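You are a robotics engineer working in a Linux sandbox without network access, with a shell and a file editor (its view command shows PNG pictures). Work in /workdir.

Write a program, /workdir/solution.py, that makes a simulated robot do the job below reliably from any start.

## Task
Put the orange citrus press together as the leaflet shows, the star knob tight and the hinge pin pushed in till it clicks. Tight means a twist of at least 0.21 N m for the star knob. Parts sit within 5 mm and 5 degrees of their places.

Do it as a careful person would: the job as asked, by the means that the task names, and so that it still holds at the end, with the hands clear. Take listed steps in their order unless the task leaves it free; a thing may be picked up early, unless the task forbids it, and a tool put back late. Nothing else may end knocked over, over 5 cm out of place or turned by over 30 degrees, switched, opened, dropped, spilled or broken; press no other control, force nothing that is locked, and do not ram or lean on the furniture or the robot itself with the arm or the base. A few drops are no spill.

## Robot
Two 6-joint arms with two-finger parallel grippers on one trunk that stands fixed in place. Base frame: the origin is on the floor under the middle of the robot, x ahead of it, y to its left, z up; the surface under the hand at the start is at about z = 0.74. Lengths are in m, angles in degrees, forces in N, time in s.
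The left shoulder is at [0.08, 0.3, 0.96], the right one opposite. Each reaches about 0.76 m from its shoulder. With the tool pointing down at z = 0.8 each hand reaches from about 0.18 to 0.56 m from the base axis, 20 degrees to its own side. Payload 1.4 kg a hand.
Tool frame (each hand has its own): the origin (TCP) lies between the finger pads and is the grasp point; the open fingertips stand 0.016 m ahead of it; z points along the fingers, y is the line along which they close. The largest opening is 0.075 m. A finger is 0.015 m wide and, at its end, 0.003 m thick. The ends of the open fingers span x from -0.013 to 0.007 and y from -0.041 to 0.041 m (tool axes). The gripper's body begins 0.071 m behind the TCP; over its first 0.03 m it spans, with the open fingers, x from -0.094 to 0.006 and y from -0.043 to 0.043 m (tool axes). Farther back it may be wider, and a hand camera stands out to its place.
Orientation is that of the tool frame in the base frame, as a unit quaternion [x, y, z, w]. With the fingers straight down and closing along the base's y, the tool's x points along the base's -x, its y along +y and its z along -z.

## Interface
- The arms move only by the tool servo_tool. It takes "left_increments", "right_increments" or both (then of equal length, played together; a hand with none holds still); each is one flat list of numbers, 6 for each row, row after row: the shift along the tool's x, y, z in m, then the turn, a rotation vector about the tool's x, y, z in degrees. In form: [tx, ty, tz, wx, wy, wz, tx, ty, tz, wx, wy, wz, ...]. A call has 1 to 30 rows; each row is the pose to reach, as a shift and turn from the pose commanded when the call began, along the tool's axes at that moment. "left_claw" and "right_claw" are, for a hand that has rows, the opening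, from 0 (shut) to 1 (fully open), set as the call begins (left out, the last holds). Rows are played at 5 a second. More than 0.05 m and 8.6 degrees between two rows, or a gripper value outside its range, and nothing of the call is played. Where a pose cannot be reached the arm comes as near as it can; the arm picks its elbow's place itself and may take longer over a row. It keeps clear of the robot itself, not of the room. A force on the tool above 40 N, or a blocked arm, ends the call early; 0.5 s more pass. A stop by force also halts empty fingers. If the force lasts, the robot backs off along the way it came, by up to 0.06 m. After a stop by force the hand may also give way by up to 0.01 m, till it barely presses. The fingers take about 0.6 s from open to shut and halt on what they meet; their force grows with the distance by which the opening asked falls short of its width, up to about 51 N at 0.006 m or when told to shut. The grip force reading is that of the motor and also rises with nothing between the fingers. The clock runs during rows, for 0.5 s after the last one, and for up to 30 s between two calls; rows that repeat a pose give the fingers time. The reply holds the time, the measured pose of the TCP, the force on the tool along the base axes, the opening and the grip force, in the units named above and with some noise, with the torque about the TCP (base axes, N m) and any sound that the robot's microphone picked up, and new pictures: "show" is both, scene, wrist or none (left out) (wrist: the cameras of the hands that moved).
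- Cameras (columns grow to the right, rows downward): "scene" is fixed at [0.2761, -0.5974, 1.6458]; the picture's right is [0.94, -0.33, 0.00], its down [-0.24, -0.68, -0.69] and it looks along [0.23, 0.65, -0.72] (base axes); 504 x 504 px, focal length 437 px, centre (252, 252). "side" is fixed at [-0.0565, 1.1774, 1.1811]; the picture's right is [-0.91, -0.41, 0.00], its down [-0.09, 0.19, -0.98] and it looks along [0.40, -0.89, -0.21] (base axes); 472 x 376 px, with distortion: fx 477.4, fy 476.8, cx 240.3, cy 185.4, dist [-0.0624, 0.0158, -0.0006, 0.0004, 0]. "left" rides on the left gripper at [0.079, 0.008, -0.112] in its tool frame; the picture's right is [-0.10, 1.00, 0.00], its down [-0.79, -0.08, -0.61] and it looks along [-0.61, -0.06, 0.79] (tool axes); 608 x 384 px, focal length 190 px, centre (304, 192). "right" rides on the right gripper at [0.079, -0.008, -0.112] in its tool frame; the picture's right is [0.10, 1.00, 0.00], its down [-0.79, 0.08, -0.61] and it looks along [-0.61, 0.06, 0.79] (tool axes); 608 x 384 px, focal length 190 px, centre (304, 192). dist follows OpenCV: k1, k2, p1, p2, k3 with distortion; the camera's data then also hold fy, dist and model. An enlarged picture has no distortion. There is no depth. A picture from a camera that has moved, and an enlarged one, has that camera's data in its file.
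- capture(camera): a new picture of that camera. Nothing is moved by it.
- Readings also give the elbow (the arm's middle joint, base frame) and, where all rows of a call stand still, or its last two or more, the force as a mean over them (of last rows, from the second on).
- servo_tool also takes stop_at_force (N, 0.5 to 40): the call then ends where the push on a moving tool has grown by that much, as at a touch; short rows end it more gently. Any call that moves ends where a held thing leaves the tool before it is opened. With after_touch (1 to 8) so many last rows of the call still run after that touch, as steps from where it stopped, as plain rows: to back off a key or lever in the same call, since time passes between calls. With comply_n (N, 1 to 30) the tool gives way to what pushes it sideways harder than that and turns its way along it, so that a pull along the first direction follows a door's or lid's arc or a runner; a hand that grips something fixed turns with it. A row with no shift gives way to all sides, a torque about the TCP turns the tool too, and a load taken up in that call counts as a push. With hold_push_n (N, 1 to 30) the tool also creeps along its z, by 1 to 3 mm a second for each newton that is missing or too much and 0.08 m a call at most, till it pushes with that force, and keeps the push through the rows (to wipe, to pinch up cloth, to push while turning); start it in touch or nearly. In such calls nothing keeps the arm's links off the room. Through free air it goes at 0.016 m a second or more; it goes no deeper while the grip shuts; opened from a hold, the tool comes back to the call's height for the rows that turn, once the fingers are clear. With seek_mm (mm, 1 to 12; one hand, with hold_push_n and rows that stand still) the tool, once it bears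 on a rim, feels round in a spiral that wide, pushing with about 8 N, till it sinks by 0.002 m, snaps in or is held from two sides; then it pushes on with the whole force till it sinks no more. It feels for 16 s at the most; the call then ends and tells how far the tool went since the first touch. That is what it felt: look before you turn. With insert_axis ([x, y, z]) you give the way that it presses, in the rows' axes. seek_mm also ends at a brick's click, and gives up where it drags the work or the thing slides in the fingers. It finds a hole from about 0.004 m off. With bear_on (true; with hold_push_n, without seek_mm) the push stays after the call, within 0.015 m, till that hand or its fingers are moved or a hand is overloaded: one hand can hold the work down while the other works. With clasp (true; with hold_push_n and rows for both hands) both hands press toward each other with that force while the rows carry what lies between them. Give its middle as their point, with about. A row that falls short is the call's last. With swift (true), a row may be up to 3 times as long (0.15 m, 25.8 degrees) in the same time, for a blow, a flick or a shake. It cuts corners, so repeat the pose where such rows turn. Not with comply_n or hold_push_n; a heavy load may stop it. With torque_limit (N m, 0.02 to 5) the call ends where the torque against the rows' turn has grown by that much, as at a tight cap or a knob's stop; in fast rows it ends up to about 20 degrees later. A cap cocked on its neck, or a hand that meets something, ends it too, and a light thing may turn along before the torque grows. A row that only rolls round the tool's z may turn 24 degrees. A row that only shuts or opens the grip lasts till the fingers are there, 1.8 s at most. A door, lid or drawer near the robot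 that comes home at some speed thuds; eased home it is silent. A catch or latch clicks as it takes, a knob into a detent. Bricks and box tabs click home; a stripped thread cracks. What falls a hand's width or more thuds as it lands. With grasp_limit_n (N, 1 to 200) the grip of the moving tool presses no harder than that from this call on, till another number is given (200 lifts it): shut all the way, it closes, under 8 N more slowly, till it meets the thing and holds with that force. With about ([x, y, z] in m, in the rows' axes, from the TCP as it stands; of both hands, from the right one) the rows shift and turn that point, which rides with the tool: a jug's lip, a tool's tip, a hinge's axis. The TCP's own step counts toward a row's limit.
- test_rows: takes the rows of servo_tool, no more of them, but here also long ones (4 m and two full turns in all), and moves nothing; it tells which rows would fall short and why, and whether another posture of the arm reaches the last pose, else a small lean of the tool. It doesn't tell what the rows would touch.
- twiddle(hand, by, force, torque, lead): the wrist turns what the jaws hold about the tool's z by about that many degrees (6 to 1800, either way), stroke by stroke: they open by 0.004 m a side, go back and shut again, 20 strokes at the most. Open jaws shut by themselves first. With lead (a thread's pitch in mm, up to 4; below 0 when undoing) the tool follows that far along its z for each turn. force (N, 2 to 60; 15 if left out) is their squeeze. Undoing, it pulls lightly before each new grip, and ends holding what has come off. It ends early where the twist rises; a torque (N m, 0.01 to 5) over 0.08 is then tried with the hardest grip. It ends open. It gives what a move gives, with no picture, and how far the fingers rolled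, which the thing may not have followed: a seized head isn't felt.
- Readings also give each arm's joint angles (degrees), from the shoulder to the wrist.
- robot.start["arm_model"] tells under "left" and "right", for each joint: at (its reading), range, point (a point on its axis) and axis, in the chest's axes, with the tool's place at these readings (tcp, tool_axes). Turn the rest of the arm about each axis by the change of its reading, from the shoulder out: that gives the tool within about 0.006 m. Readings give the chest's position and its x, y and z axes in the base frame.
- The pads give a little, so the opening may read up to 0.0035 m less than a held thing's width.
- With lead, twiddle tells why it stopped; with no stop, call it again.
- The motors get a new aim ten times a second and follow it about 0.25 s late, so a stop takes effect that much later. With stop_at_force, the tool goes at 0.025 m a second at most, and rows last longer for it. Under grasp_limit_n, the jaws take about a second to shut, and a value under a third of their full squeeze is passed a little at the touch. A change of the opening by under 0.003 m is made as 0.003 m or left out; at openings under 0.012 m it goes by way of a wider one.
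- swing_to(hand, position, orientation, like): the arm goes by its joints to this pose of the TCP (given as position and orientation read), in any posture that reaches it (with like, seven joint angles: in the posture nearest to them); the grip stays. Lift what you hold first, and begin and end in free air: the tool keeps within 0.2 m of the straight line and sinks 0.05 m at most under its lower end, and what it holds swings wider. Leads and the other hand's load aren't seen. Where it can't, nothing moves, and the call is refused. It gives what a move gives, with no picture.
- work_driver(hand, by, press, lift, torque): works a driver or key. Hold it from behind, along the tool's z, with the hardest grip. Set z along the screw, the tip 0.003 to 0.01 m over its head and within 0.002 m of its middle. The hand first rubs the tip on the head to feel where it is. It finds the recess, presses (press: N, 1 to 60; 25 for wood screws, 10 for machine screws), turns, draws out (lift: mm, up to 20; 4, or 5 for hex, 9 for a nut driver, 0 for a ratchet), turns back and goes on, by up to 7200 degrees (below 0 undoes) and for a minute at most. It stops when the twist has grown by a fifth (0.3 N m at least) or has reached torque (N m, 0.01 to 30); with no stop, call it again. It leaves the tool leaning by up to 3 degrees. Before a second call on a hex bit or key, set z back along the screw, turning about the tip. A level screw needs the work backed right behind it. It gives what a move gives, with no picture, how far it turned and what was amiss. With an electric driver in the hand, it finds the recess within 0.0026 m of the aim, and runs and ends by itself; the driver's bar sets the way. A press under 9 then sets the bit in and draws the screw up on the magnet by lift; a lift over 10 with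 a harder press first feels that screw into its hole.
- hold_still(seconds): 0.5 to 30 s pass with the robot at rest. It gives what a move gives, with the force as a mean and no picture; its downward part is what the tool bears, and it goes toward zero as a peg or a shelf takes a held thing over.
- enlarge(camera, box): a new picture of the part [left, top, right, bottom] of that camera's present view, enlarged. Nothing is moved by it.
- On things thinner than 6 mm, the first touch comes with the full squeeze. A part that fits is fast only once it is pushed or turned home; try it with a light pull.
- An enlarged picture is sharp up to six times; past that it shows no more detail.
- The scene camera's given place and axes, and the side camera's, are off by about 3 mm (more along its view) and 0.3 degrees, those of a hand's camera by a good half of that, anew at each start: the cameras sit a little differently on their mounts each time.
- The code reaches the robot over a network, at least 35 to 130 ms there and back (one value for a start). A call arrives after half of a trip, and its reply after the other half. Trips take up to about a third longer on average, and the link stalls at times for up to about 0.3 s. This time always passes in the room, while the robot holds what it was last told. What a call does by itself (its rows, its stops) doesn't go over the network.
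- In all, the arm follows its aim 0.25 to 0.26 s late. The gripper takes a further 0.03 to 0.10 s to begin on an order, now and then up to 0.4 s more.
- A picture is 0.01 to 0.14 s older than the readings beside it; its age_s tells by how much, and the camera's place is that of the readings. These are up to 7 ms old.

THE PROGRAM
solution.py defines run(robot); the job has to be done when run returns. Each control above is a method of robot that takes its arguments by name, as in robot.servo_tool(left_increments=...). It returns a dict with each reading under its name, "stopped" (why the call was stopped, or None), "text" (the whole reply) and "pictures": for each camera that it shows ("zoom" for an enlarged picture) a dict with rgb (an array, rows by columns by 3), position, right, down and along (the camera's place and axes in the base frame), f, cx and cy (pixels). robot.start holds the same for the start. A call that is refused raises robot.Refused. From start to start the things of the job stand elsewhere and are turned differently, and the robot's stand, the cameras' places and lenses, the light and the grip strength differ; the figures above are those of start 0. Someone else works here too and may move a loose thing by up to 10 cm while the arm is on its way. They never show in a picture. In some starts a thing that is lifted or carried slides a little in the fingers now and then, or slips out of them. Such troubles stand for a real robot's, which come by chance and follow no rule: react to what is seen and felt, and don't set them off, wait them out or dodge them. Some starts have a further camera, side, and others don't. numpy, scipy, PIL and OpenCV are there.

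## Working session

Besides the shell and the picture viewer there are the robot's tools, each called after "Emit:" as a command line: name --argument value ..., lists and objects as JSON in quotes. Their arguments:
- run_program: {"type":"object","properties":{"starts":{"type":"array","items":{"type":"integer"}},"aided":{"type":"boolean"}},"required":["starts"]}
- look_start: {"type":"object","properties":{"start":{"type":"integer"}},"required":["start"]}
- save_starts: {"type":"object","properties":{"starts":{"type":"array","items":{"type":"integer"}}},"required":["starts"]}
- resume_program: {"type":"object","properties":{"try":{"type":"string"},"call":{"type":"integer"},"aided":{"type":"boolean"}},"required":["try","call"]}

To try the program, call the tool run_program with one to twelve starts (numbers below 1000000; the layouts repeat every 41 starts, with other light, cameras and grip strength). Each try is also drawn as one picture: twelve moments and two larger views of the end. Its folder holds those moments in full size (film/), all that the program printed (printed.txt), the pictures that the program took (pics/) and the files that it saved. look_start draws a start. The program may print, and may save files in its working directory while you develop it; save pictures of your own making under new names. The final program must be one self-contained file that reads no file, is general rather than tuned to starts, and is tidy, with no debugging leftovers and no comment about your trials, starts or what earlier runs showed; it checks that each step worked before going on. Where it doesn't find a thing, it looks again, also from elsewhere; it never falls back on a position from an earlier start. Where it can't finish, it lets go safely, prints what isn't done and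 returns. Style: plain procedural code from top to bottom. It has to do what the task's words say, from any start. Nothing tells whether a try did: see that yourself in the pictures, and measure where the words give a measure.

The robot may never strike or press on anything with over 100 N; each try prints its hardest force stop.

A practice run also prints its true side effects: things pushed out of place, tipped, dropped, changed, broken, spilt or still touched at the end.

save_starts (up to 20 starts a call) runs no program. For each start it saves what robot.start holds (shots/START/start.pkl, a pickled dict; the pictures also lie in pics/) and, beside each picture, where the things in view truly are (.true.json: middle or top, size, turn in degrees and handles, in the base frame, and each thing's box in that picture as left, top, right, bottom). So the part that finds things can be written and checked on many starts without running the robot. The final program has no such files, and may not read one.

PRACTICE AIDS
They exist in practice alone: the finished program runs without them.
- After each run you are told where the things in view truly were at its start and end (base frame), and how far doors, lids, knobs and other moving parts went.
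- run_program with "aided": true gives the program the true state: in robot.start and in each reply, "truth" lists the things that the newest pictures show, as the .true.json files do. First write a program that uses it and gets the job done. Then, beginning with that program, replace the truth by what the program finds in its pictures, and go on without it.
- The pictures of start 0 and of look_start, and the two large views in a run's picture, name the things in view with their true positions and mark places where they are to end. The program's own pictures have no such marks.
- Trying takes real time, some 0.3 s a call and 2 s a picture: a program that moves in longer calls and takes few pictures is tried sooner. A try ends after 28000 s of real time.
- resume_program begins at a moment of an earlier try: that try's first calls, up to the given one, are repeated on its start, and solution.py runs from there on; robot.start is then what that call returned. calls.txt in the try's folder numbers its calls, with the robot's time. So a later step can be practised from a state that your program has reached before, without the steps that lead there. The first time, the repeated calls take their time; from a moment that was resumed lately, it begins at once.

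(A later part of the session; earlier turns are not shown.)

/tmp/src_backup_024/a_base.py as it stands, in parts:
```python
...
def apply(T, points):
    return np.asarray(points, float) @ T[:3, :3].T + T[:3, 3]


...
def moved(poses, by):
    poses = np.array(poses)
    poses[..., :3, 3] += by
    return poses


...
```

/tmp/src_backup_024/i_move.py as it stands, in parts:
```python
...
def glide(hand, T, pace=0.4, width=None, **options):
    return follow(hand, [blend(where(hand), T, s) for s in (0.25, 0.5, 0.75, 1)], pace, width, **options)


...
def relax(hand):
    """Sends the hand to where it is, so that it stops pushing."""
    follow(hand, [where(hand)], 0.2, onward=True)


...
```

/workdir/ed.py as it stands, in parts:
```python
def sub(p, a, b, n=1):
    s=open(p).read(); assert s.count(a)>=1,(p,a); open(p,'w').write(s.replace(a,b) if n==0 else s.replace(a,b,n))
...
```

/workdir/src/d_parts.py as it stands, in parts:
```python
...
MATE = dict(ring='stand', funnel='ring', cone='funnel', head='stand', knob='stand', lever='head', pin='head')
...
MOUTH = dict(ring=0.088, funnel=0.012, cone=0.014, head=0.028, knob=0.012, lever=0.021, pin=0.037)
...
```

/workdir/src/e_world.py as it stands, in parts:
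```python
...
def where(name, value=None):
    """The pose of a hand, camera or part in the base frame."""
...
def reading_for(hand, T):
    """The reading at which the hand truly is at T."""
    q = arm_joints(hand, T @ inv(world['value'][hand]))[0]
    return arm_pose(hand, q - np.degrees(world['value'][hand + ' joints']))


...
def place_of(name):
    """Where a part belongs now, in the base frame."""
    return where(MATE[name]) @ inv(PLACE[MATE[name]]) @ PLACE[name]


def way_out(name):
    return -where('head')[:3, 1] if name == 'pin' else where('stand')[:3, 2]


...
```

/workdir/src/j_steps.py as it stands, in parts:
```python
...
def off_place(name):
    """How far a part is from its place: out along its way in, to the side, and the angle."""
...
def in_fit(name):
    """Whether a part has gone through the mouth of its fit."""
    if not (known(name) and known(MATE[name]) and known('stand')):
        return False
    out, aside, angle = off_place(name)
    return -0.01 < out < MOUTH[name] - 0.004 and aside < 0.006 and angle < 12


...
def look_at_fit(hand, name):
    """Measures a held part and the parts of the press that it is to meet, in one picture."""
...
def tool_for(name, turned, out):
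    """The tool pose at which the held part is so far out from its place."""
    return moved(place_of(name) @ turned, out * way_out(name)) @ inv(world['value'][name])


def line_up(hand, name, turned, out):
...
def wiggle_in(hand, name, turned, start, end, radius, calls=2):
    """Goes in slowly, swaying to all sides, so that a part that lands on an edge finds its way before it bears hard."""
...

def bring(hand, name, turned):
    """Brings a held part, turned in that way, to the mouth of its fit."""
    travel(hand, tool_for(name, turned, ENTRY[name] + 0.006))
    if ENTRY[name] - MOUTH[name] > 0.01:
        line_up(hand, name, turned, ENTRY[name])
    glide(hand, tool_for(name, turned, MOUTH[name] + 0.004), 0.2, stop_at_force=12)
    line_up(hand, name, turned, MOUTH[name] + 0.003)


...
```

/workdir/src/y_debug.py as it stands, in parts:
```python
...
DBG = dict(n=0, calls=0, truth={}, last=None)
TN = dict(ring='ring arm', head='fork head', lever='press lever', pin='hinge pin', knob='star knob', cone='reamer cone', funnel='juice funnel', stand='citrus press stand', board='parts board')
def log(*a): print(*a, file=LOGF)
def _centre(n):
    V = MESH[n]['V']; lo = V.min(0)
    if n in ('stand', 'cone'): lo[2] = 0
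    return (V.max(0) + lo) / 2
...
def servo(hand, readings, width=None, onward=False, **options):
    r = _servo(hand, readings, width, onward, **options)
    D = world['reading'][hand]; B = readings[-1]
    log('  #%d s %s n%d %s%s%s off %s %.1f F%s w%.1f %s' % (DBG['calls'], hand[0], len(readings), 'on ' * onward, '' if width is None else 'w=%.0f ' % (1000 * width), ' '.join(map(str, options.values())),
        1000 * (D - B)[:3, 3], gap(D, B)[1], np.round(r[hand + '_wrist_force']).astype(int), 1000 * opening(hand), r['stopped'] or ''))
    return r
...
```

```bash
cd /workdir && cat lg.sh brief.sh mkres.py; cat src/d_parts.py; ./lg.sh 026_start56 111 175 q | cut -c1-170 | head -90
```

```text
#!/bin/bash
# lg.sh RUN FROM TO : compact log between calls
python3 - "$@" <<'P'
import sys,re
run,a,b=sys.argv[1],int(sys.argv[2]),int(sys.argv[3]); c=0; L=open(f'/workdir/runs/{run}/log.txt').read().split('\n'); fits={}; sm=0
for l in L:
    m=re.search(r'#(\d+)',l)
    if m: c=int(m[1])
    if not a<=c<=b: continue
    l=re.sub(r' +',' ',l).replace('[ ','[').replace('stopped in row','STOP').strip()
    if re.match(r'm\d+ ',l):
        fits[l.split()[0]]=l
        if ' NO ' in l: print(' '.join(l.split()[:10]))
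        continue
    if l.startswith('learn'):
        f=fits.get(l.split()[1],'').split(' d[')[0].split(); l=' '.join(f[:2]+f[3:4]+f[5:7]+l.split()[2:])
        if len(sys.argv)>4: l=re.sub(r'err \[.*\] ','',l)
    if re.match(r'#\d+ s . n[12] off',l) and len(sys.argv)>4: continue
    print(l[:130])
P
#!/bin/bash
# brief.sh RUNNO [starts]: troubles and ends
r=$1; shift
for d in $(if [ $# = 0 ]; then ls -d /workdir/runs/${r}_*; else for s in "$@"; do echo /workdir/runs/${r}_start$s; done; fi); do echo "== $(basename $d)"; grep -v '^  ' $d/log.txt | grep -v '^next_step\|^sits_right\|^line_up\|^find(\|^bring\|^slide_in\|^leave\|^move_stand\|^recover\|^survey\|^start_thr' | sed 's/(left /(l /;s/(right /(r /;s/ \.//g;s/^wiggle_in.*/~/;s/^take//;s/ w[0-9]*)/)/;s/^put_down.*#/v/;s/ lean/ /;s/TROUBLE the /!!/;s/ is not where it was/ lost/;s/^tighten.*#/tight/;s/) #/)/' | tr '\n' ' ' | cut -c1-1100; echo; done
"""mkres.py RUNDIR CALL -> src/y_state.py (state at that next_step). Without CALL lists the calls."""
import sys,pickle,base64,zlib
f=open('runs/%s/steps.pkl'%sys.argv[1],'rb'); S=[]
try:
    while True: S.append(pickle.load(f))
except EOFError: pass
if len(sys.argv)<3: print([(c,[n[0] for n,o in s['on'].items() if o=='stand']) for c,s in S]); sys.exit()
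if not [x for x in S if x[0]==int(sys.argv[2])]:
    f=open('runs/%s/fits.pkl'%sys.argv[1],'rb'); S=[]
    try:
        while True: e=pickle.load(f); S.append((e[1]['id'],e[4]))
    except EOFError: pass
c,s=[x for x in S if x[0]==int(sys.argv[2])][0]
open('src/y_state.py','w').write('''
import base64, zlib
def begin(robot):
    world.update({}, **pickle.loads(zlib.decompress(base64.b64decode(%r))))
    world['robot'] = _Spy(robot); DBG['calls'] = %d
_rise = rise
def rise(hand, by):
    DBG['rises'] = DBG.get('rises', 0) + 1
    if DBG['rises'] > 2: _rise(hand, by)
'''%(base64.b64encode(zlib.compress(pickle.dumps(s))).decode(),c))


# ---------------------------------------------------------------- the parts (outlines in mm)

ALONG_X, ALONG_Y = turn('y', 90), turn('x', -90)


def fork_ear(y0, y1):
    a = np.radians(np.linspace(-90, 90, 11))
    outer = np.vstack([[15, 11], np.stack([30 + 10.4 * np.cos(a), 21.3 + 10.4 * np.sin(a)], 1), [15, 31.6], [15, 21.3]])
    a = np.concatenate([[-2.4], a, [2.4, np.pi]])
    inner = np.stack([30 + 4.2 * np.cos(a), 21.3 + 4.2 * np.sin(a)], 1)
    return loft([np.stack([o[:, 0], np.full(len(o), y), o[:, 1]], 1)
                 for o, y in ((outer, y0), (outer, y1), (inner, y1), (inner, y0))], ORANGE, hollow=True)


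def stand_foot(inset, z):
    return oblong(-33 + inset, 148.7 - inset, 57.9 - inset, z, 39.6 - inset, 6)


def stud_hole(z):
    return circle(4.6, z, 16) @ rot('z', -11.25)


FOOT = [loft([stand_foot(2.5, 3), stand_foot(0, 5.5), stand_foot(0, 12.6), stand_foot(1.3, 15.6), stand_foot(4.3, 17)],
             ORANGE, sharp=60),
        lathe([(36.2, 17), (36.2, 17.5)], BLACK, x=85),
        loft([square(23.7, 17, 5, 3), square(17, 30, 4, 3), square(16.8, 46, 3, 3)], ORANGE)]
MESH = {
    'stand base': mesh(*FOOT),
    'stand': mesh(
        *FOOT,
        loft([square(9.8, 46), square(9.8, 196.6), square(8.2, 200)], STEEL, sharp=20),
        loft([square(16, 105.7, 1.5), square(16, 112, 1.5)], STEEL),
        lathe([(3.7, 200), (3.7, 218), (2.2, 220)], STEEL, n=12, sharp=60)),
    'ring': mesh(
        loft([square(16.5, 0, 4, 3), square(16.5, 36, 4, 3), square(10.2, 36, 0.01, 3), square(10.2, 0, 0.01, 3)],
             ORANGE, hollow=True),
        lathe([(49.2, 0), (49.2, 11.6), (41.1, 11.6), (41.1, 0)], ORANGE, hollow=True, n=48, x=85),
        slab([(15.5, 0.6), (37.3, 0.6), (37.3, 10.1), (15.5, 30.2)], -6.8, 6.8, ORANGE)),
    'funnel': mesh(
        lathe([(15.6, 0), (15.6, 8), (39.5, 20.5), (39.5, 32.5), (47, 32.5), (47, 50), (45, 50), (45, 35), (37.7, 35),
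               (37.7, 23), (14.1, 9), (14.1, 0)], STEEL, hollow=True, n=40)),
    'cone': mesh(
        lathe([(43, 1.7), (43, 2)], STEEL, n=48),
        lathe([(24.6, 2), (24.2, 13.5), (20.6, 21.5), (15.3, 29.5), (6.9, 36.5), (1, 41)], STEEL, n=24, sharp=100),
        *[loft([oblong(28.3, 39, 1.2, 1.9), oblong(28.3, 39, 1.2, 2.02)], BLACK, place=turn('z', 15 * k))
          for k in range(24)]),
    'head': mesh(
        loft([square(16.1, 0.4, 2.6, 3), square(16.1, 28.3, 2.6, 3)], ORANGE),
        loft([square(16.3, 28.3, 0.4, 3), square(16.3, 35.6, 0.4, 3), stud_hole(35.6), stud_hole(28.3)], ORANGE, hollow=True),
        fork_ear(6.6, 14.5), fork_ear(-14.5, -6.6),
        loft([oblong(15, 39, 14.5, 0.4), oblong(15, 39, 14.5, 9.5)], ORANGE)),
    'knob': mesh(
        loft([lobed(r, 3.1, 6, z, 36) for r, z in ((15.45, 10.2), (15.85, 10.6), (15.85, 20.4), (13.3, 23))], BLACK),
        lathe([(9.8, 0), (9.8, 10.2)], BLACK, n=20)),
    'lever': mesh(
        lathe([(10.4, -6), (10.4, 6), (4.1, 6), (4.1, -6)], ORANGE, hollow=True, place=ALONG_Y, n=20),
        loft([oblong(5.5, 132.5, 5.6, -6.9), oblong(5.5, 132.5, 5.6, 7.1)], ORANGE),
        lathe([(9.3, 131.4), (10.4, 132.5), (11.1, 187.2), (7.6, 190.8)], BLACK, place=ALONG_X, n=16, sharp=60),
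        lathe([(37.5, -62), (35.6, -52), (32.5, -42), (27.4, -32), (17.7, -22), (5.2, -15.8), (5.2, -6.9)], STEEL,
              n=24, x=55)),
    'pin': mesh(
        loft([circle(10.1, -21.5, 6), circle(11.1, -20.5, 6), circle(11.1, -1, 6), circle(10.1, 0, 6)], BLACK,
             place=ALONG_X @ turn('z', 30)),
        lathe([(3.6, 0), (3.6, 30), (1.3, 36.8)], STEEL, place=ALONG_X, n=12, sharp=60)),
    'board': mesh(loft([oblong(-150, 150, 180, 0), oblong(-150, 150, 180, 9)], GREY)),
}
PARTS = ('stand', 'ring', 'funnel', 'cone', 'head', 'knob', 'lever', 'pin')
TITLE = dict(stand='stand', ring='ring arm', funnel='funnel', cone='reamer cone', head='fork head', knob='star knob',
             lever='lever', pin='hinge pin', board='board')
SURFACE = {name: cloud(MESH[name], 0.003) for name in PARTS}
MESH = {name: dict(m, shell=cloud(m, spacing), skin=cloud(m, spacing, corners=False))
        for name, m in MESH.items() for spacing in [0.012 if np.ptp(m['V']) > 0.07 else 0.007]}
TABLE, BOARD_TOP = 0.74, 0.749

# The turns that leave a part looking the same.
SYMMETRY = {name: np.eye(4)[None] for name in MESH}
SYMMETRY.update({name: np.array([turn(axis, 360 * k / n) for k in range(n)])
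                 for name, axis, n in (('funnel', 'z', 24), ('cone', 'z', 24), ('knob', 'z', 6), ('pin', 'x', 6))})

# Where each part belongs in the stand's frame, and the part that it goes onto.
PLACE = dict(stand=np.eye(4), ring=shift(0, 0, 0.112), funnel=shift(0.085, 0, 0.091), cone=shift(0.085, 0, 0.126),
             head=shift(0, 0, 0.172), knob=shift(0, 0, 0.208), lever=shift(0.03, 0, 0.1933),
             pin=shift(0.03, -0.0146, 0.1933) @ turn('z', 90))
MATE = dict(ring='stand', funnel='ring', cone='funnel', head='stand', knob='stand', lever='head', pin='head')

# How far from its place a part's straight way in begins, and how far from it the close fit begins.
ENTRY = dict(ring=0.113, funnel=0.04, cone=0.022, head=0.053, knob=0.017, lever=0.043, pin=0.042)
MOUTH = dict(ring=0.088, funnel=0.012, cone=0.014, head=0.028, knob=0.012, lever=0.021, pin=0.037)
# How far from their places the knob and the pin stop when they are merely put in, and the knob's twist in N m.
LOOSE = dict(knob=0.008, pin=0.016)
TIGHT = 0.45
HOME_SPAN = 0.0507

# How a part can lie, turned from upright about its x and then its y: the usual ways, some of them partly on the
# board's edge, and the ways in which it may land after a fall.
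RESTS = dict({name: [(0, 0)] for name in MESH}, funnel=[(0, 0), (0, 41), (0, 22)],
             knob=[(0, 0), (90, 0), (180, 0), (65, 0)], lever=[(0, 0), (0, 34), (0, 11), (14, 32), (-14, 32)])
FALLEN = dict(ring=[(180, 11.6)], funnel=[(180, 0)], cone=[(0, 132)], head=[(90, 0), (-90, 0), (0, -90), (180, 0)],
              lever=[(112, 0), (-112, 0)], pin=[(0, 14), (0, -90)])
# The ways in which a part can be put down for another grasp.
STEADY = dict(ring=[(0, 0), (180, 11.6)], funnel=[(0, 0), (0, 41)], cone=[(0, 0)], head=[(0, 0), (90, 0), (-90, 0)],
              knob=[(0, 0), (90, 0)], lever=[(0, 0)], pin=[(0, 0)])


def rest_pose(name, rest):
    """A part lying in that way, with its middle over the origin and its lowest point at z = 0."""
    T = turn('y', rest[1]) @ turn('x', rest[0])
    V = apply(T, MESH[name]['V'])
    middle = (V.min(0) + V.max(0)) / 2
    return shift(-middle[0], -middle[1], 0 if rest == (0, 0) and name in ('stand', 'cone') else -V[:, 2].min()) @ T


# ---------------------------------------------------------------- the gripper (mm, tool frame)

# Along a finger: z, the x of its sloping back, and its thickness. Its front is at x = 7.
FINGER = np.array([(16, -13, 3), (-8, -35, 9), (-28, -55, 19), (-42, -75, 25), (-62, -94, 25)], float)
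PALM = -47


def finger(side, width, grow=0.0):
    half = 500 * width
    rings = [np.array([(x, side * y, z + (grow if z > 0 else 0)) for x, y in (
        (7 + grow, half - grow), (back - grow, half - grow), (back - grow, half + thick + grow),
        (7 + grow, half + thick + grow))]) for z, back, thick in FINGER]
    return loft(rings, HIDING)


def gripper_body():
    return [loft([oblong(-95, 7, 44, PALM), oblong(-95, 7, 44, -82)], HIDING),
            lathe([(33, -82), (33, -190)], HIDING, n=8, x=-44)]


def gripper_mesh(width):
    return mesh(finger(1, width, 0.7), finger(-1, width, 0.7), *gripper_body())


def gripper_points():
    """Points on the shut gripper, the side to which each moves as it opens, and the margin that each wants."""
    fine, coarse = cloud(mesh(finger(1, 0)), 0.004), cloud(mesh(finger(1, 0)), 0.014)
    one = np.vstack([fine[fine[:, 2] > 0.002], coarse[coarse[:, 2] < 0]])
    body = cloud(mesh(gripper_body()[0], loft([oblong(68, 99, 20, -102), oblong(68, 99, 20, -136)], HIDING),
                      loft([oblong(-10, 68, 6, -114), oblong(-10, 68, 6, -126)], HIDING)), 0.022)
    points = np.vstack([one, one * [1, -1, 1], body])
    side = np.repeat([1, -1, 0], [len(one), len(one), len(body)])
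    return points, side, np.interp(points[:, 2], [-0.11, -0.08, -0.02, 0.002], [0.012, 0.003, 0.0015, 0])


SLAB_FRONT, SLAB_MIDDLE, SLAB_HALF = 0.165, 0.82, 0.037  # The slab that bears the arms.
SLAB = mesh(loft([oblong(0, 1000 * SLAB_FRONT, 420, 1000 * (SLAB_MIDDLE + side * SLAB_HALF)) for side in (-1, 1)], HIDING))
GRIPPER = gripper_points()
GRIPPER_TIPS = np.array([(7, 0, 16), (-13, 0, 16), (-75, 0, -42), (-44, 44, -47), (-44, -44, -47), (99, 0, -102)]) / 1000
m117 #111 funnel sc0.50 ev32 err [-3.8 -0.1 -1.2]
bring(right funnel .) #111
#112 s r n25 off [-2. -0.4 3.8] 0.3 F[-4 -6 -2] w2.5
line_up(right funnel . 0.04) #112
m119 #113 funnel sc0.45 ev28 off 49.8 1.4 0.3
m121 #113 ring sc0.57 ev41 off 0.6 0.7 1.5
m122 #113 stand sc0.57 ev35 err [-5.1 3.8 0.1]
#114 s r n4 off [-0.7 -3. -4.8] 1.4 F[4 5 -1] w2.5
m123 #117 funnel sc0.48 ev33 off 39.1 1.2 0.3
m125 #117 ring sc0.51 ev40 off 1.1 0.5 1.4
m126 #117 stand sc0.51 ev19 err [-5.4 3.3 0.1]
m127 #122 funnel sc0.48 ev33 off 39.9 1.2 0.1
m129 #122 ring sc0.53 ev48 off 1.3 0.4 1.1
m130 #122 r stand NO sc0.44 ev18 su1 co0.39 len273
#123 s r n6 12 off [-1. 0.4 1.5] 0.4 F[0 -1 0] w2.5
line_up(right funnel . 0.015) #123
m131 #124 funnel sc0.47 ev29 off 17.0 0.3 0.2
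m133 #124 ring sc0.57 ev36 off 1.3 0.3 1.1
m134 #124 r stand NO sc0.42 ev8 su2 co0.38 len151
m135 #129 funnel sc0.44 ev25 off 14.3 1.6 0.2
m137 #129 ring sc0.48 ev26 off 1.3 0.3 1.1
m138 #129 r stand NO sc0.41 ev7 su1 co0.00 len139
slide_in(right funnel .) #133
wiggle_in(right funnel . 0.014 0.0045 0.0018) #133
#134 s r n30 16 off [-0.4 -0.6 0.2] 0.5 F[-1 -1 1] w2.4
#135 s r n30 on 16 off [-0.1 0. 2.2] 0.3 F[-3 -3 2] w2.4
m139 #136 r funnel NO sc0.22 ev1 su3 co0.83 len247
m140 #136 funnel~ sc0.67 ev26 off 8.8 1.2 3.6
m141 #136 ring sc0.42 ev16 off 1.3 0.2 1.0
m142 #136 r stand NO sc0.25 ev-1 su2 co0.00 len32
#137 s r n1 on off [-0.1 -0.7 0.6] 0.2 F[-4 -5 2] w2.4
line_up(right funnel . 0.015) #138
m143 #139 funnel sc0.59 ev26 off 11.0 0.6 3.1
m145 #139 r ring NO sc0.04 ev-11 su2 co0.75 len340
m146 #139 r stand NO sc0.21 ev-0 su2 co0.00 len123
m147 #139 ring sc0.40 ev17 off 1.3 0.2 1.0
m148 #139 r stand NO sc0.36 ev6 su1 co0.00 len124
#140 s r n4 off [-0.4 0.4 2.1] 0.8 F[-4 -8 -2] w2.4
m150 #143 funnel~ sc0.49 ev31 off 14.8 2.4 1.1
m151 #143 ring sc0.57 ev29 off 1.3 0.2 1.0
m152 #143 r stand NO sc0.44 ev6 su1 co0.00 len105
m153 #148 funnel sc0.51 ev30 off 13.7 1.9 0.4
m155 #148 ring sc0.51 ev24 off 1.3 0.2 1.0
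m156 #148 r stand NO sc0.44 ev9 su1 co0.00 len139
wiggle_in(right funnel . 0.014 0.0045 0.0025) #152
#153 s r n30 16 off [1.3 1.7 6.8] 0.7 F[-3 -5 -1] w2.4
#154 s r n30 on 16 off [1.2 2.8 7.1] 0.9 F[2 5 2] w2.4
m157 #155 funnel sc0.50 ev28 off 11.6 5.2 1.3
m159 #155 ring sc0.49 ev28 off 1.3 0.2 1.0
m160 #155 r stand NO sc0.43 ev5 su2 co0.00 len99
#156 s r n3 on off [0.8 0.6 3.3] 0.2 F[3 3 -1] w2.4
line_up(right funnel . 0.015) #157
m161 #158 funnel sc0.53 ev35 off 15.8 8.4 1.7
m163 #158 ring sc0.58 ev38 off 1.3 0.2 1.1
m164 #158 r stand NO sc0.46 ev9 su1 co0.00 len133
m165 #163 funnel sc0.55 ev32 off 12.4 1.5 0.3
m167 #163 ring sc0.46 ev25 off 1.3 0.2 1.1
m168 #163 r stand NO sc0.44 ev9 su1 co0.00 len139
m169 #168 funnel sc0.62 ev31 off 10.7 1.9 0.5
m171 #168 ring sc0.40 ev20 off 1.3 0.2 1.1
m172 #168 r stand NO sc0.40 ev6 su1 co0.00 len122
m173 #173 funnel sc0.49 ev31 off 14.9 1.6 0.4
m175 #173 ring sc0.58 ev38 off 1.3 0.2 1.1
m176 #173 r stand NO sc0.45 ev9 su2 co0.00 len148
```

```bash
cd /workdir && cat an5.py | head -30; for n in funnel lever pin head ring cone knob; do echo -n "$n: "; for d in runs/025_* runs/026_*; do echo -n "$(grep -c "^wiggle_in([a-z]* $n" $d/log.txt) "; done; echo; done; for d in runs/025_* runs/026_*; do echo -n "$(basename $d | cut -c10-) "; done; echo;  for d in runs/025_* runs/026_*; do grep -m1 '^bring([a-z]* funnel' $d/log.txt | cut -c7; done | tr '\n' ' '
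```

```text
import re,sys,glob,numpy as np
part=sys.argv[1]; mate=sys.argv[2]
for d in sys.argv[3:]:
    L=open(d+'/log.txt').read().split('\n'); fit={}; err={}; out=[]; pend=False
    for l in L:
        m=re.match(r'  m(\d+) #\d+ \w (\w+)',l)
        if m: fit[m[1]]=m[2]
        m=re.match(r'    learn m(\d+) err \[(.*?)\] ?(off (\S+) (\S+) (\S+))?',l)
        if m:
            n=fit[m[1]]; err[n]=np.array(m[2].split(),float)
            if n==part and pend and m[3]: out[-1]+='->%s/%s'%(m[4],m[5]); pend=False
        m=re.match(r'take\((\w+) %s lean(\d+)'%part,l)
        if m: out.append('T%s%s'%(m[1][0],m[2]))
        if re.match(r'wiggle_in\(\w+ %s'%part,l):
            e=err[part]-err[mate]; out.append('[%.1f %.1f %.1f]'%tuple(e)); pend=True
    print(d[5:],' '.join(out))
funnel: 0 4 2 2 2 1 1 3 2 1 1 2 1 2 3 4 1 3 9 3 2 3 1 1 
lever: 0 1 1 1 1 0 0 1 1 1 2 1 1 1 1 1 4 2 2 1 2 1 1 0 
pin: 0 0 0 0 0 0 0 4 0 0 0 0 0 0 0 0 0 0 0 1 0 0 0 0 
head: 0 0 0 0 0 0 0 0 0 0 0 0 0 0 0 0 0 0 0 0 0 0 0 0 
ring: 0 0 0 0 0 0 0 0 0 0 0 0 0 0 0 0 0 0 0 0 0 0 0 0 
cone: 0 0 0 0 0 0 0 0 0 0 0 0 0 0 0 0 0 0 0 0 0 0 0 0 
knob: 0 1 1 1 1 0 1 1 1 1 1 1 1 1 1 1 1 1 1 1 1 1 1 0 
11 12 14 16 2 23 3 34 35 37 5 7 41 44 45 47 50 54 56 58 59 60 61 64 
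r r r r r r r r r r r l r r r r r r r r r r r 
```

```bash
cd /workdir && sed -n 316,330p src/j_steps.py; cat src/z_tap.py; python3 mkres.py 026_start56; python3 mkres.py 026_start58;  python3 mkres.py 026_start47; python3 mkres.py 026_start50; cat ed.py
```

```text
def wiggle_in(hand, name, turned, start, end, radius, calls=2):
    """Goes in slowly, swaying to all sides, so that a part that lands on an edge finds its way before it bears hard."""
    across = np.array([np.cross(way_out(name), where('stand')[:3, 0]), where('stand')[:3, 0]])
    across[1] *= 0.3 if name == 'lever' else 0.9
    rows = []
    for k in range(1, 30 * calls + 1):
        s = k / (30 * calls)
        sway = radius * min(1, k / 7, 6 * (1 - s)) * np.array([np.sin(2 * np.pi * k / 7), np.cos(2 * np.pi * k / 9)]) @ across
        rows.append(reading_for(hand, moved(tool_for(name, turned, start + s * (end - start)), sway)))
    for k, some in enumerate(np.split(np.array(rows), calls)):
        if servo(hand, some, onward=k > 0, stop_at_force=16)['stopped']:
            break


def _run(robot):
    begin(robot)
    hand, name = 'left', 'pin'
    look_at_fit('left', 'pin')
    turned = min(SYMMETRY['pin'], key=lambda S: gap(place_of('pin') @ S, where('pin'))[1])
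    def rel():
        t = DBG['truth']; h, p = np.array(t['fork head']['centre']), np.array(t['hinge pin']['centre'])
        return 'true out %.1f head %s' % (1000 * (h - p)[1] - 7, 1000 * h)
    for start, outs in [(30, (-4, 14, 14, 14)), (30, (0, 0, 14, 14)), (30, (-8, 14, 14, 14)), (27, (-4, 14, 14, 14))] * 3:
        relax(hand)
        glide(hand, tool_for(name, turned, start / 1000), 0.15)
        look_at_fit(hand, name)
        settle(hand, tool_for(name, turned, start / 1000), 0.001, 2)
        look_at_fit(hand, name)
        before = rel(); seat = world['value']['pin']
        r = servo(hand, [reading_for(hand, tool_for(name, turned, o / 1000)) for o in outs])
        F = np.array(r[hand + '_wrist_force'])
        relax(hand)
        doubt(hand, FLEX)
        look_at_fit(hand, name)
        log('PIN', start, outs, before[:14], '->', rel(), 'seen %.1f %.1f %.1f' % tuple(np.array(off_place(name)) * (1000, 1000, 1)), 'pivot %.1f' % gap(seat, world['value']['pin'])[1], F, r.get('heard'), r['stopped'])
[(2, []), (20, []), (64, []), (97, ['r']), (221, ['r']), (328, ['r']), (337, ['r']), (355, ['r']), (363, ['r']), (395, ['r', 'f']), (423, ['r', 'c', 'f']), (454, ['r', 'h', 'c', 'f']), (572, ['r', 'h', 'c', 'k', 'f']), (595, ['r', 'h', 'c', 'k', 'f']), (644, ['r', 'l', 'h', 'c', 'k', 'f']), (663, ['r', 'l', 'h', 'c', 'k', 'f']), (704, ['r', 'l', 'h', 'c', 'p', 'k', 'f']), (730, ['r', 'l', 'h', 'c', 'p', 'k', 'f']), (749, ['r', 'l', 'h', 'c', 'p', 'k', 'f'])]
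[(2, []), (23, []), (59, []), (97, []), (123, ['r']), (204, ['r', 'f']), (239, ['r', 'f', 'c']), (271, ['r', 'h', 'f', 'c']), (391, ['r', 'h', 'f', 'c', 'k']), (431, ['r', 'l', 'h', 'f', 'c', 'k']), (451, ['r', 'l', 'h', 'f', 'c', 'k']), (503, ['r', 'l', 'h', 'f', 'c', 'p', 'k']), (522, ['r', 'l', 'h', 'f', 'c', 'p', 'k'])]
[(2, []), (27, []), (64, []), (102, []), (133, ['r']), (211, ['r', 'f']), (237, ['r', 'f', 'c']), (265, ['r', 'h', 'f', 'c']), (381, ['r', 'h', 'f', 'c', 'k']), (400, ['r', 'h', 'f', 'c', 'k']), (432, ['r', 'l', 'h', 'f', 'c', 'k']), (448, ['r', 'l', 'h', 'f', 'c', 'k']), (485, ['r', 'l', 'h', 'f', 'c', 'p', 'k']), (504, ['r', 'l', 'h', 'f', 'c', 'p', 'k'])]
[(2, []), (20, []), (52, ['r']), (87, ['r', 'f']), (116, ['r', 'f', 'c']), (150, ['r', 'h', 'f', 'c']), (169, ['r', 'h', 'f', 'c']), (281, ['r', 'h', 'f', 'c', 'k']), (300, ['r', 'h', 'f', 'c', 'k']), (323, ['r', 'h', 'f', 'c', 'k']), (387, ['r', 'h', 'f', 'c', 'k', 'l']), (405, ['r', 'h', 'f', 'c', 'k', 'l']), (437, ['r', 'h', 'f', 'c', 'p', 'k', 'l']), (455, ['r', 'h', 'f', 'c', 'p', 'k', 'l'])]
def sub(p, a, b, n=1):
    s=open(p).read(); assert s.count(a)>=1,(p,a); open(p,'w').write(s.replace(a,b) if n==0 else s.replace(a,b,n))
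def between(p, a, b, new):
    s=open(p).read(); i=s.index(a); j=s.index(b,i) if b else len(s); open(p,'w').write(s[:i]+new+s[j:])
```

```bash
cd /workdir && cp -r src /tmp/src_backup_026 && python3 - <<'P'
from ed import *
p='src/j_steps.py'
sub(p,'''def bring(hand, name, turned):''','''def feel_in(hand, name, turned, end):
    """Goes in by small steps, each from where the hand has got to, until a held part is so far out from its place.

    Where it gets no farther it feels round in a spiral. What the soft joints lag behind is made up for, within bounds."""
    across = np.array([np.cross(way_out(name), where('stand')[:3, 0]), where('stand')[:3, 0]])
    across[1] *= 0.3 if name == 'lever' else 1
    stuck, ahead = 0, np.zeros(3)
    while stuck < 24 and off_place(name)[0] > end:
        out = off_place(name)[0]
        sway = 0.0005 * np.sqrt(stuck) * np.array([np.sin(stuck), np.cos(stuck)]) @ across
        goal = moved(tool_for(name, turned, out - 0.0015), sway)
        if servo(hand, [reading_for(hand, moved(goal, ahead))], onward=True, stop_at_force=16)['stopped']:
            break
        ahead = np.clip(ahead + 0.7 * (goal - where(hand))[:3, 3], (-0.004, -0.004, -0.006), 0.004)
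        stuck += out - off_place(name)[0] < 0.0005
        log('      feel', stuck, 1000 * ahead, np.array(off_place(name)) * (1000, 1000, 1))


def bring(hand, name, turned):''')
P
cat > src/z_feel.py <<'P'


def slide_in(hand, name, turned):
    def rel():
        t = DBG['truth']; a, b = np.array(t[TN[name]]['centre']), np.array(t[TN[MATE[name]]]['centre'])
        return 1000 * (a - b - (apply(place_of(name), _centre(name)) - apply(where(MATE[name]), _centre(MATE[name]))))
    for k in range(5):
        c0 = DBG['calls']; before = rel()
        feel_in(hand, name, turned, MOUTH[name] - 0.0065)
        look_at_fit(hand, name)
        log('FEEL', before, '->', rel(), 'calls', DBG['calls'] - c0, np.array(off_place(name)) * (1000, 1000, 1), in_fit(name))
        relax(hand)
        glide(hand, moved(where(hand), (MOUTH[name] + 0.012 - off_place(name)[0]) * way_out(name)), 0.2)
        glide(hand, moved(where(hand), np.random.default_rng(k).normal(size=3) * (0.004, 0.004, 0)), 0.2)
        line_up(hand, name, turned, MOUTH[name] + 0.003)
    raise SystemError('done')
P
python3 mkres.py 026_start56 97 && ./mk.sh y_debug.py y_state.py z_feel.py && python3 -c "import solution"
```

```text
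2508 ../solution.py
```

Emit:
resume_program --try "026_start56" --call 97 --aided true

```text
start 56: the program ran to its end; ended at 268 s after 184 calls; force stops 0; side effects: press funnel is still touched; picture: runs/027_start56/film.png
truly, at the start (base frame, m): citrus press stand middle [0.457, 0.265, 0.85], turned -100.0 degrees; ring arm middle [0.395, 0.031, 0.767], turned -90.0 degrees; juice funnel middle [0.538, -0.246, 0.769], turned -132.0 degrees; reamer cone middle [0.38, -0.13, 0.769], turned -90.0 degrees; fork head middle [0.3, 0.093, 0.767], turned -90.0 degrees; press lever middle [0.549, 0.015, 0.786], turned -106.0 degrees; star knob middle [0.294, -0.129, 0.76], turned -111.0 degrees; hinge pin middle [0.295, 0.005, 0.759], turned -90.0 degrees; dried pineapple packet middle [0.3, 0.405, 0.753], turned -82.0 degrees; candied ginger tin middle [0.41, 0.408, 0.753], turned -105.0 degrees; parts board middle [0.41, -0.04, 0.744], turned -90.0 degrees; berry bar middle [0.515, 0.4, 0.75], turned -96.0 degrees; filler cap middle [0.28, 0.49, 0.749], turned -90.0 degrees; chard marker middle [0.365, 0.525, 0.775], turned -90.0 degrees; lamp post middle [0.531, 0.498, 0.835], turned -90.0 degrees; kale marker middle [0.415, 0.525, 0.775], turned -90.0 degrees
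truly, at the end (base frame, m): citrus press stand middle [0.357, 0.253, 0.85], turned -3.0 degrees; ring arm middle [0.357, 0.254, 0.87], turned -2.0 degrees; juice funnel middle [0.384, 0.254, 0.871], turned -73.0 degrees; reamer cone middle [0.38, -0.13, 0.769], turned -90.0 degrees; fork head middle [0.3, 0.093, 0.767], turned -90.0 degrees; press lever middle [0.549, 0.015, 0.786], turned -106.0 degrees; star knob middle [0.294, -0.129, 0.76], turned -111.0 degrees; hinge pin middle [0.295, 0.005, 0.759], turned -90.0 degrees; candied ginger tin middle [0.41, 0.408, 0.753], turned -105.0 degrees; berry bar middle [0.515, 0.4, 0.75], turned -96.0 degrees; dried pineapple packet middle [0.3, 0.405, 0.753], turned -82.0 degrees; parts board middle [0.41, -0.04, 0.744], turned -90.0 degrees; lamp post middle [0.531, 0.498, 0.835], turned -90.0 degrees; kale marker middle [0.415, 0.525, 0.775], turned -90.0 degrees; chard marker middle [0.365, 0.525, 0.775], turned -90.0 degrees; filler cap middle [0.28, 0.49, 0.749], turned -90.0 degrees
```

```bash
cd /workdir && grep 'FEEL' runs/027_start56/log.txt; grep 'feel\|FEEL' runs/027_start56/log.txt | head -70 | tr -s ' '
```

```text
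FEEL [ 0.1 -1.1 12.4] -> [ 1.1 -0.1  4.4] calls 4 [3.6 0.  0.5] True
FEEL [ 2.1 -0.1 15.4] -> [1.1 0.9 9.4] calls 21 [8.6 1.  4.8] False
FEEL [ 2.1  0.9 15.4] -> [ 0.1 -1.1  4.4] calls 27 [3.5 1.1 2.1] True
FEEL [ 1.1 -1.1 14.4] -> [ 2.1 -0.1  5.4] calls 10 [4.7 1.6 0.9] True
FEEL [ 1.1  0.8 17.4] -> [ 1.1 -0.2  6.4] calls 9 [5.2 0.4 0.5] True
 feel 0 [0.8 0.8 0.7] [9.8 1.9 0.4]
 feel 0 [1.6 1.5 1.9] [6.4 2.1 0.6]
 feel 0 [1.9 1.8 2.5] [3.9 1.2 0.7]
FEEL [ 0.1 -1.1 12.4] -> [ 1.1 -0.1 4.4] calls 4 [3.6 0. 0.5] True
 feel 0 [ 0.2 0.7 -0.4] [14.7 1.2 0.3]
 feel 1 [-0.1 0.7 -2.3] [16. 0.5 0.1]
 feel 1 [-0.3 0.4 -2.8] [15.3 1.2 0.1]
 feel 2 [-0.6 0.3 -3.6] [15.1 1. 0.1]
 feel 2 [-0. 1. -2.4] [11.8 1.3 0.3]
 feel 2 [ 0.5 1.1 -2.5] [10.4 1.4 0.4]
 feel 3 [ 0.6 1.3 -3.5] [10.5 0.8 0.4]
 feel 3 [ 0.3 0.9 -4. ] [9.7 0.9 0.3]
 feel 4 [ 0.1 0.4 -4.6] [9.3 1.2 0.3]
 feel 4 [-0.4 -0.7 -4.8] [8.3 1.3 0.4]
 feel 5 [-1. -1.5 -5.3] [7.9 1.3 0.7]
 feel 6 [-1. -2.4 -6. ] [7.9 1.2 1. ]
 feel 7 [-0.7 -2.6 -6. ] [7.5 1.5 1.2]
 feel 8 [-0.4 -1.9 -6. ] [7.3 1.1 0.9]
 feel 9 [-0.3 -1.6 -6. ] [7. 1.8 0.7]
 feel 10 [-0.4 -2.3 -6. ] [7.1 2.7 1. ]
 feel 10 [-0.6 -3.1 -6. ] [6.4 1.5 1.1]
 feel 11 [-1.2 -3.5 -6. ] [6. 0.8 1. ]
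 feel 12 [-1.3 -3.9 -6. ] [5.6 0.3 1.4]
 feel 12 [-0.4 -3.7 -6. ] [5.1 0.5 1.4]
FEEL [ 2.1 -0.1 15.4] -> [1.1 0.9 9.4] calls 21 [8.6 1. 4.8] False
 feel 0 [-0.3 0.3 -0.2] [15.2 0.5 0.1]
 feel 0 [-0.1 1.2 0.4] [12.9 1.5 0.2]
 feel 1 [ 0.6 1.9 -0.3] [12.5 1.7 0.3]
 feel 2 [ 0.2 1.7 -2. ] [13.4 1.1 0.2]
 feel 2 [-0.3 1.7 -2.4] [12.6 0.9 0.1]
 feel 3 [-0.2 1.2 -3.1] [12.2 1.5 0.1]
 feel 3 [-0.7 0.5 -3.2] [10.9 1.5 0.3]
 feel 4 [-1.1 -0.3 -3.9] [10.7 1.9 0.5]
 feel 5 [-1.8 -1.2 -4.5] [10.4 1.7 0.9]
 feel 5 [-2.9 -1.8 -4.8] [9.8 2.5 1.1]
 feel 6 [-3.1 -2.5 -5.2] [9.4 2. 1.5]
 feel 7 [-3. -2.5 -5.6] [9.2 2.1 1.5]
 feel 8 [-2.9 -1.8 -6. ] [8.9 2. 1.4]
 feel 9 [-2.5 -1.6 -6. ] [8.8 2.3 1.2]
 feel 10 [-2.7 -2.1 -6. ] [8.9 2.6 1.2]
 feel 11 [-3. -3.2 -6. ] [9. 2.3 1.6]
 feel 11 [-3.1 -3.5 -6. ] [8.3 1.2 1.7]
 feel 12 [-3.4 -3.7 -6. ] [8.3 1.6 1.8]
 feel 13 [-2.7 -3.4 -6. ] [8.3 1.6 1.8]
 feel 14 [-2.1 -2.2 -6. ] [8.1 1.6 1.2]
 feel 14 [-1.9 -1.2 -6. ] [7.6 1.6 1. ]
 feel 15 [-1.8 -0.5 -6. ] [7.7 1.9 0.8]
 feel 16 [-2.1 -0.8 -6. ] [8. 2.8 1. ]
 feel 17 [-2.8 -2.2 -6. ] [8.2 2.7 1.3]
 feel 17 [-2.2 -1.6 -4.9] [5.5 1.9 1.1]
 feel 17 [-1.1 -1.2 -4.7] [4.1 2.3 0.8]
FEEL [ 2.1 0.9 15.4] -> [ 0.1 -1.1 4.4] calls 27 [3.5 1.1 2.1] True
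 feel 0 [ 0.5 0.3 -0.4] [13.8 1. 0.2]
 feel 1 [ 0.6 0.8 -1.4] [13.6 0.9 0.2]
 feel 2 [ 0.7 0.8 -2.8] [14. 0.2 0.1]
 feel 2 [ 0.5 1. -3.4] [13.4 0.3 0.1]
 feel 2 [ 1.3 1.3 -3.3] [11.6 1.7 0.3]
 feel 2 [ 1.6 1.1 -3.2] [10. 1.2 0.3]
 feel 2 [ 1.2 1.2 -3.8] [9.3 0.3 0.3]
 feel 2 [ 1. 1.3 -3.4] [7.1 0.2 0.3]
 feel 2 [ 0.8 1.5 -3.3] [5.4 0.2 0.3]
FEEL [ 1.1 -1.1 14.4] -> [ 2.1 -0.1 5.4] calls 10 [4.7 1.6 0.9] True
 feel 1 [-0.2 -0.3 -1.1] [16.4 0.6 0.2]
 feel 2 [-0.3 -0.3 -1.9] [16.1 0.6 0.2]
 feel 2 [ 0. -0.3 -2.3] [15.1 1. 0.1]
 feel 2 [ 0.4 0.2 -2.4] [13.6 1. 0.2]
 feel 2 [ 0.3 1.1 -1.3] [10.3 1. 0.4]
 feel 2 [ 1. 1. -1.] [8.2 1.5 0.4]
 feel 2 [ 1.4 1. -1.1] [6.6 1.2 0.5]
 feel 2 [ 1.3 1.2 -1.4] [5.3 0.5 0.5]
```

```bash
cd /workdir && ls runs/026_start58 | grep -v '^v[0-9]' ; grep 'lever\|head' -A1 runs/026_start58/log.txt | grep 'learn' | tail -12 | tr -s ' '; ./lg.sh 026_start58 420 450 q | head -30
```

```text
calls.txt
film
film.png
fits.pkl
log.txt
pics
printed.txt
solution.py
steps.pkl
 learn m401 err [-0.6 6.2 0.3] off 0.6 0.2 0.8
 learn m405 err [-0.7 5.9 0.2] off 0.5 0.2 0.8
 learn m409 err [-0.8 5.9 0.2] off 0.5 0.2 0.8
 learn m411 err [-0.9 5.8 0.1] off 0.5 0.2 0.8
 learn m415 err [-1.4 6.1 0.2] off 0.6 0.1 0.8
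 learn m419 err [-1.7 6. 0.3] off 0.6 0.1 0.8
 learn m423 err [-1.7 5.9 0.3] off 0.6 0.2 0.8
 learn m427 err [-1.7 5.9 0.3] off 0.6 0.2 0.8
 learn m442 err [-2.6 2.1 -0.2] off 0.3 2.7 1.6
 learn m446 err [-2.4 2.1 0.1] off 0.6 2.7 1.6
 learn m448 err [-2.7 5.8 -1.2] off -1.9 3.4 3.5
 learn m449 err [-2.2 1.2 0.9] off 1.4 3.5 1.6
slide_in(left lever .) #422
wiggle_in(left lever . 0.023 0.0135 0.0018) #422
#423 s l n30 16 off [-2. -0.5 -0.5] 0.5 F[2 0 0] w11.3
#424 s l n30 on 16 off [-0.8 0.7 0.7] 0.3 F[1 -1 -1] w11.3
m336 #425 lever sc0.57 ev24 off 15.0 1.0 0.7
m338 #425 head sc0.71 ev7 off 0.5 0.1 0.9
#426 s l n6 14 off [-0.4 -0.1 -0.3] 0.2 F[3 1 4] w11.3
m339 #427 lever sc0.57 ev20 off -1.5 0.4 0.4
m341 #427 head sc0.65 ev8 off 0.5 0.1 0.9
leave(left lever) #427
#428 s l n1 on off [0.2 -0.2 -0.1] 0.0 F[4 0 1] w11.3
#429 s l n3 on w=23 200 off [0.2 -0.1 -0.1] 0.1 F[2 0 0] w23.2
#430 s l n6 off [2.6 -0.5 -1.5] 0.7 F[1 0 -2] w23.2
m342 #431 head sc0.53 ev8 off 0.5 0.1 0.9
m343 #431 lever sc0.59 ev45 off -0.7 0.3 1.5
next_step() #431
take(left pin lean0 w22) #431
#432 s l n13 w=42 off [-1.1 1.9 3.3] 0.6 F[0 0 2] w42.3
m345 #433 pin sc0.70 ev16 err [0.3 1.3 -0.9]
m347 #435 pin sc0.72 ev20 err [0.3 1.3 -0.9]
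#436 s l n6 16 off [0.2 -0.5 0.1] 0.5 F[0 1 1] w42.3
#439 s l n3 on w=0 200 off [0.4 -0.4 -0.2] 0.1 F[-1 2 3] w21.2
#440 s l n1 on off [-0. -0.9 0.4] 0.1 F[-2 2 1] w21.2
#441 s l n5 off [1.8 0.7 -2.1] 0.0 F[1 -1 -3] w21.2
m349 #442 pin sc0.80 ev13 err [0.6 1.9 0.1]
put_down(left pin . .) #442
#443 s l n26 off [-1.4 0.2 0.6] 0.3 F[1 -3 -1] w21.2
m351 #444 pin sc0.67 ev11 err [-0.9 1.4 0.3]
#445 s l n4 off [0.1 0.8 2.6] 0.2 F[0 0 1] w21.2
#447 s l n5 12 off [-0.4 -0.8 0.8] 0.4 F[1 0 0] w21.2
```

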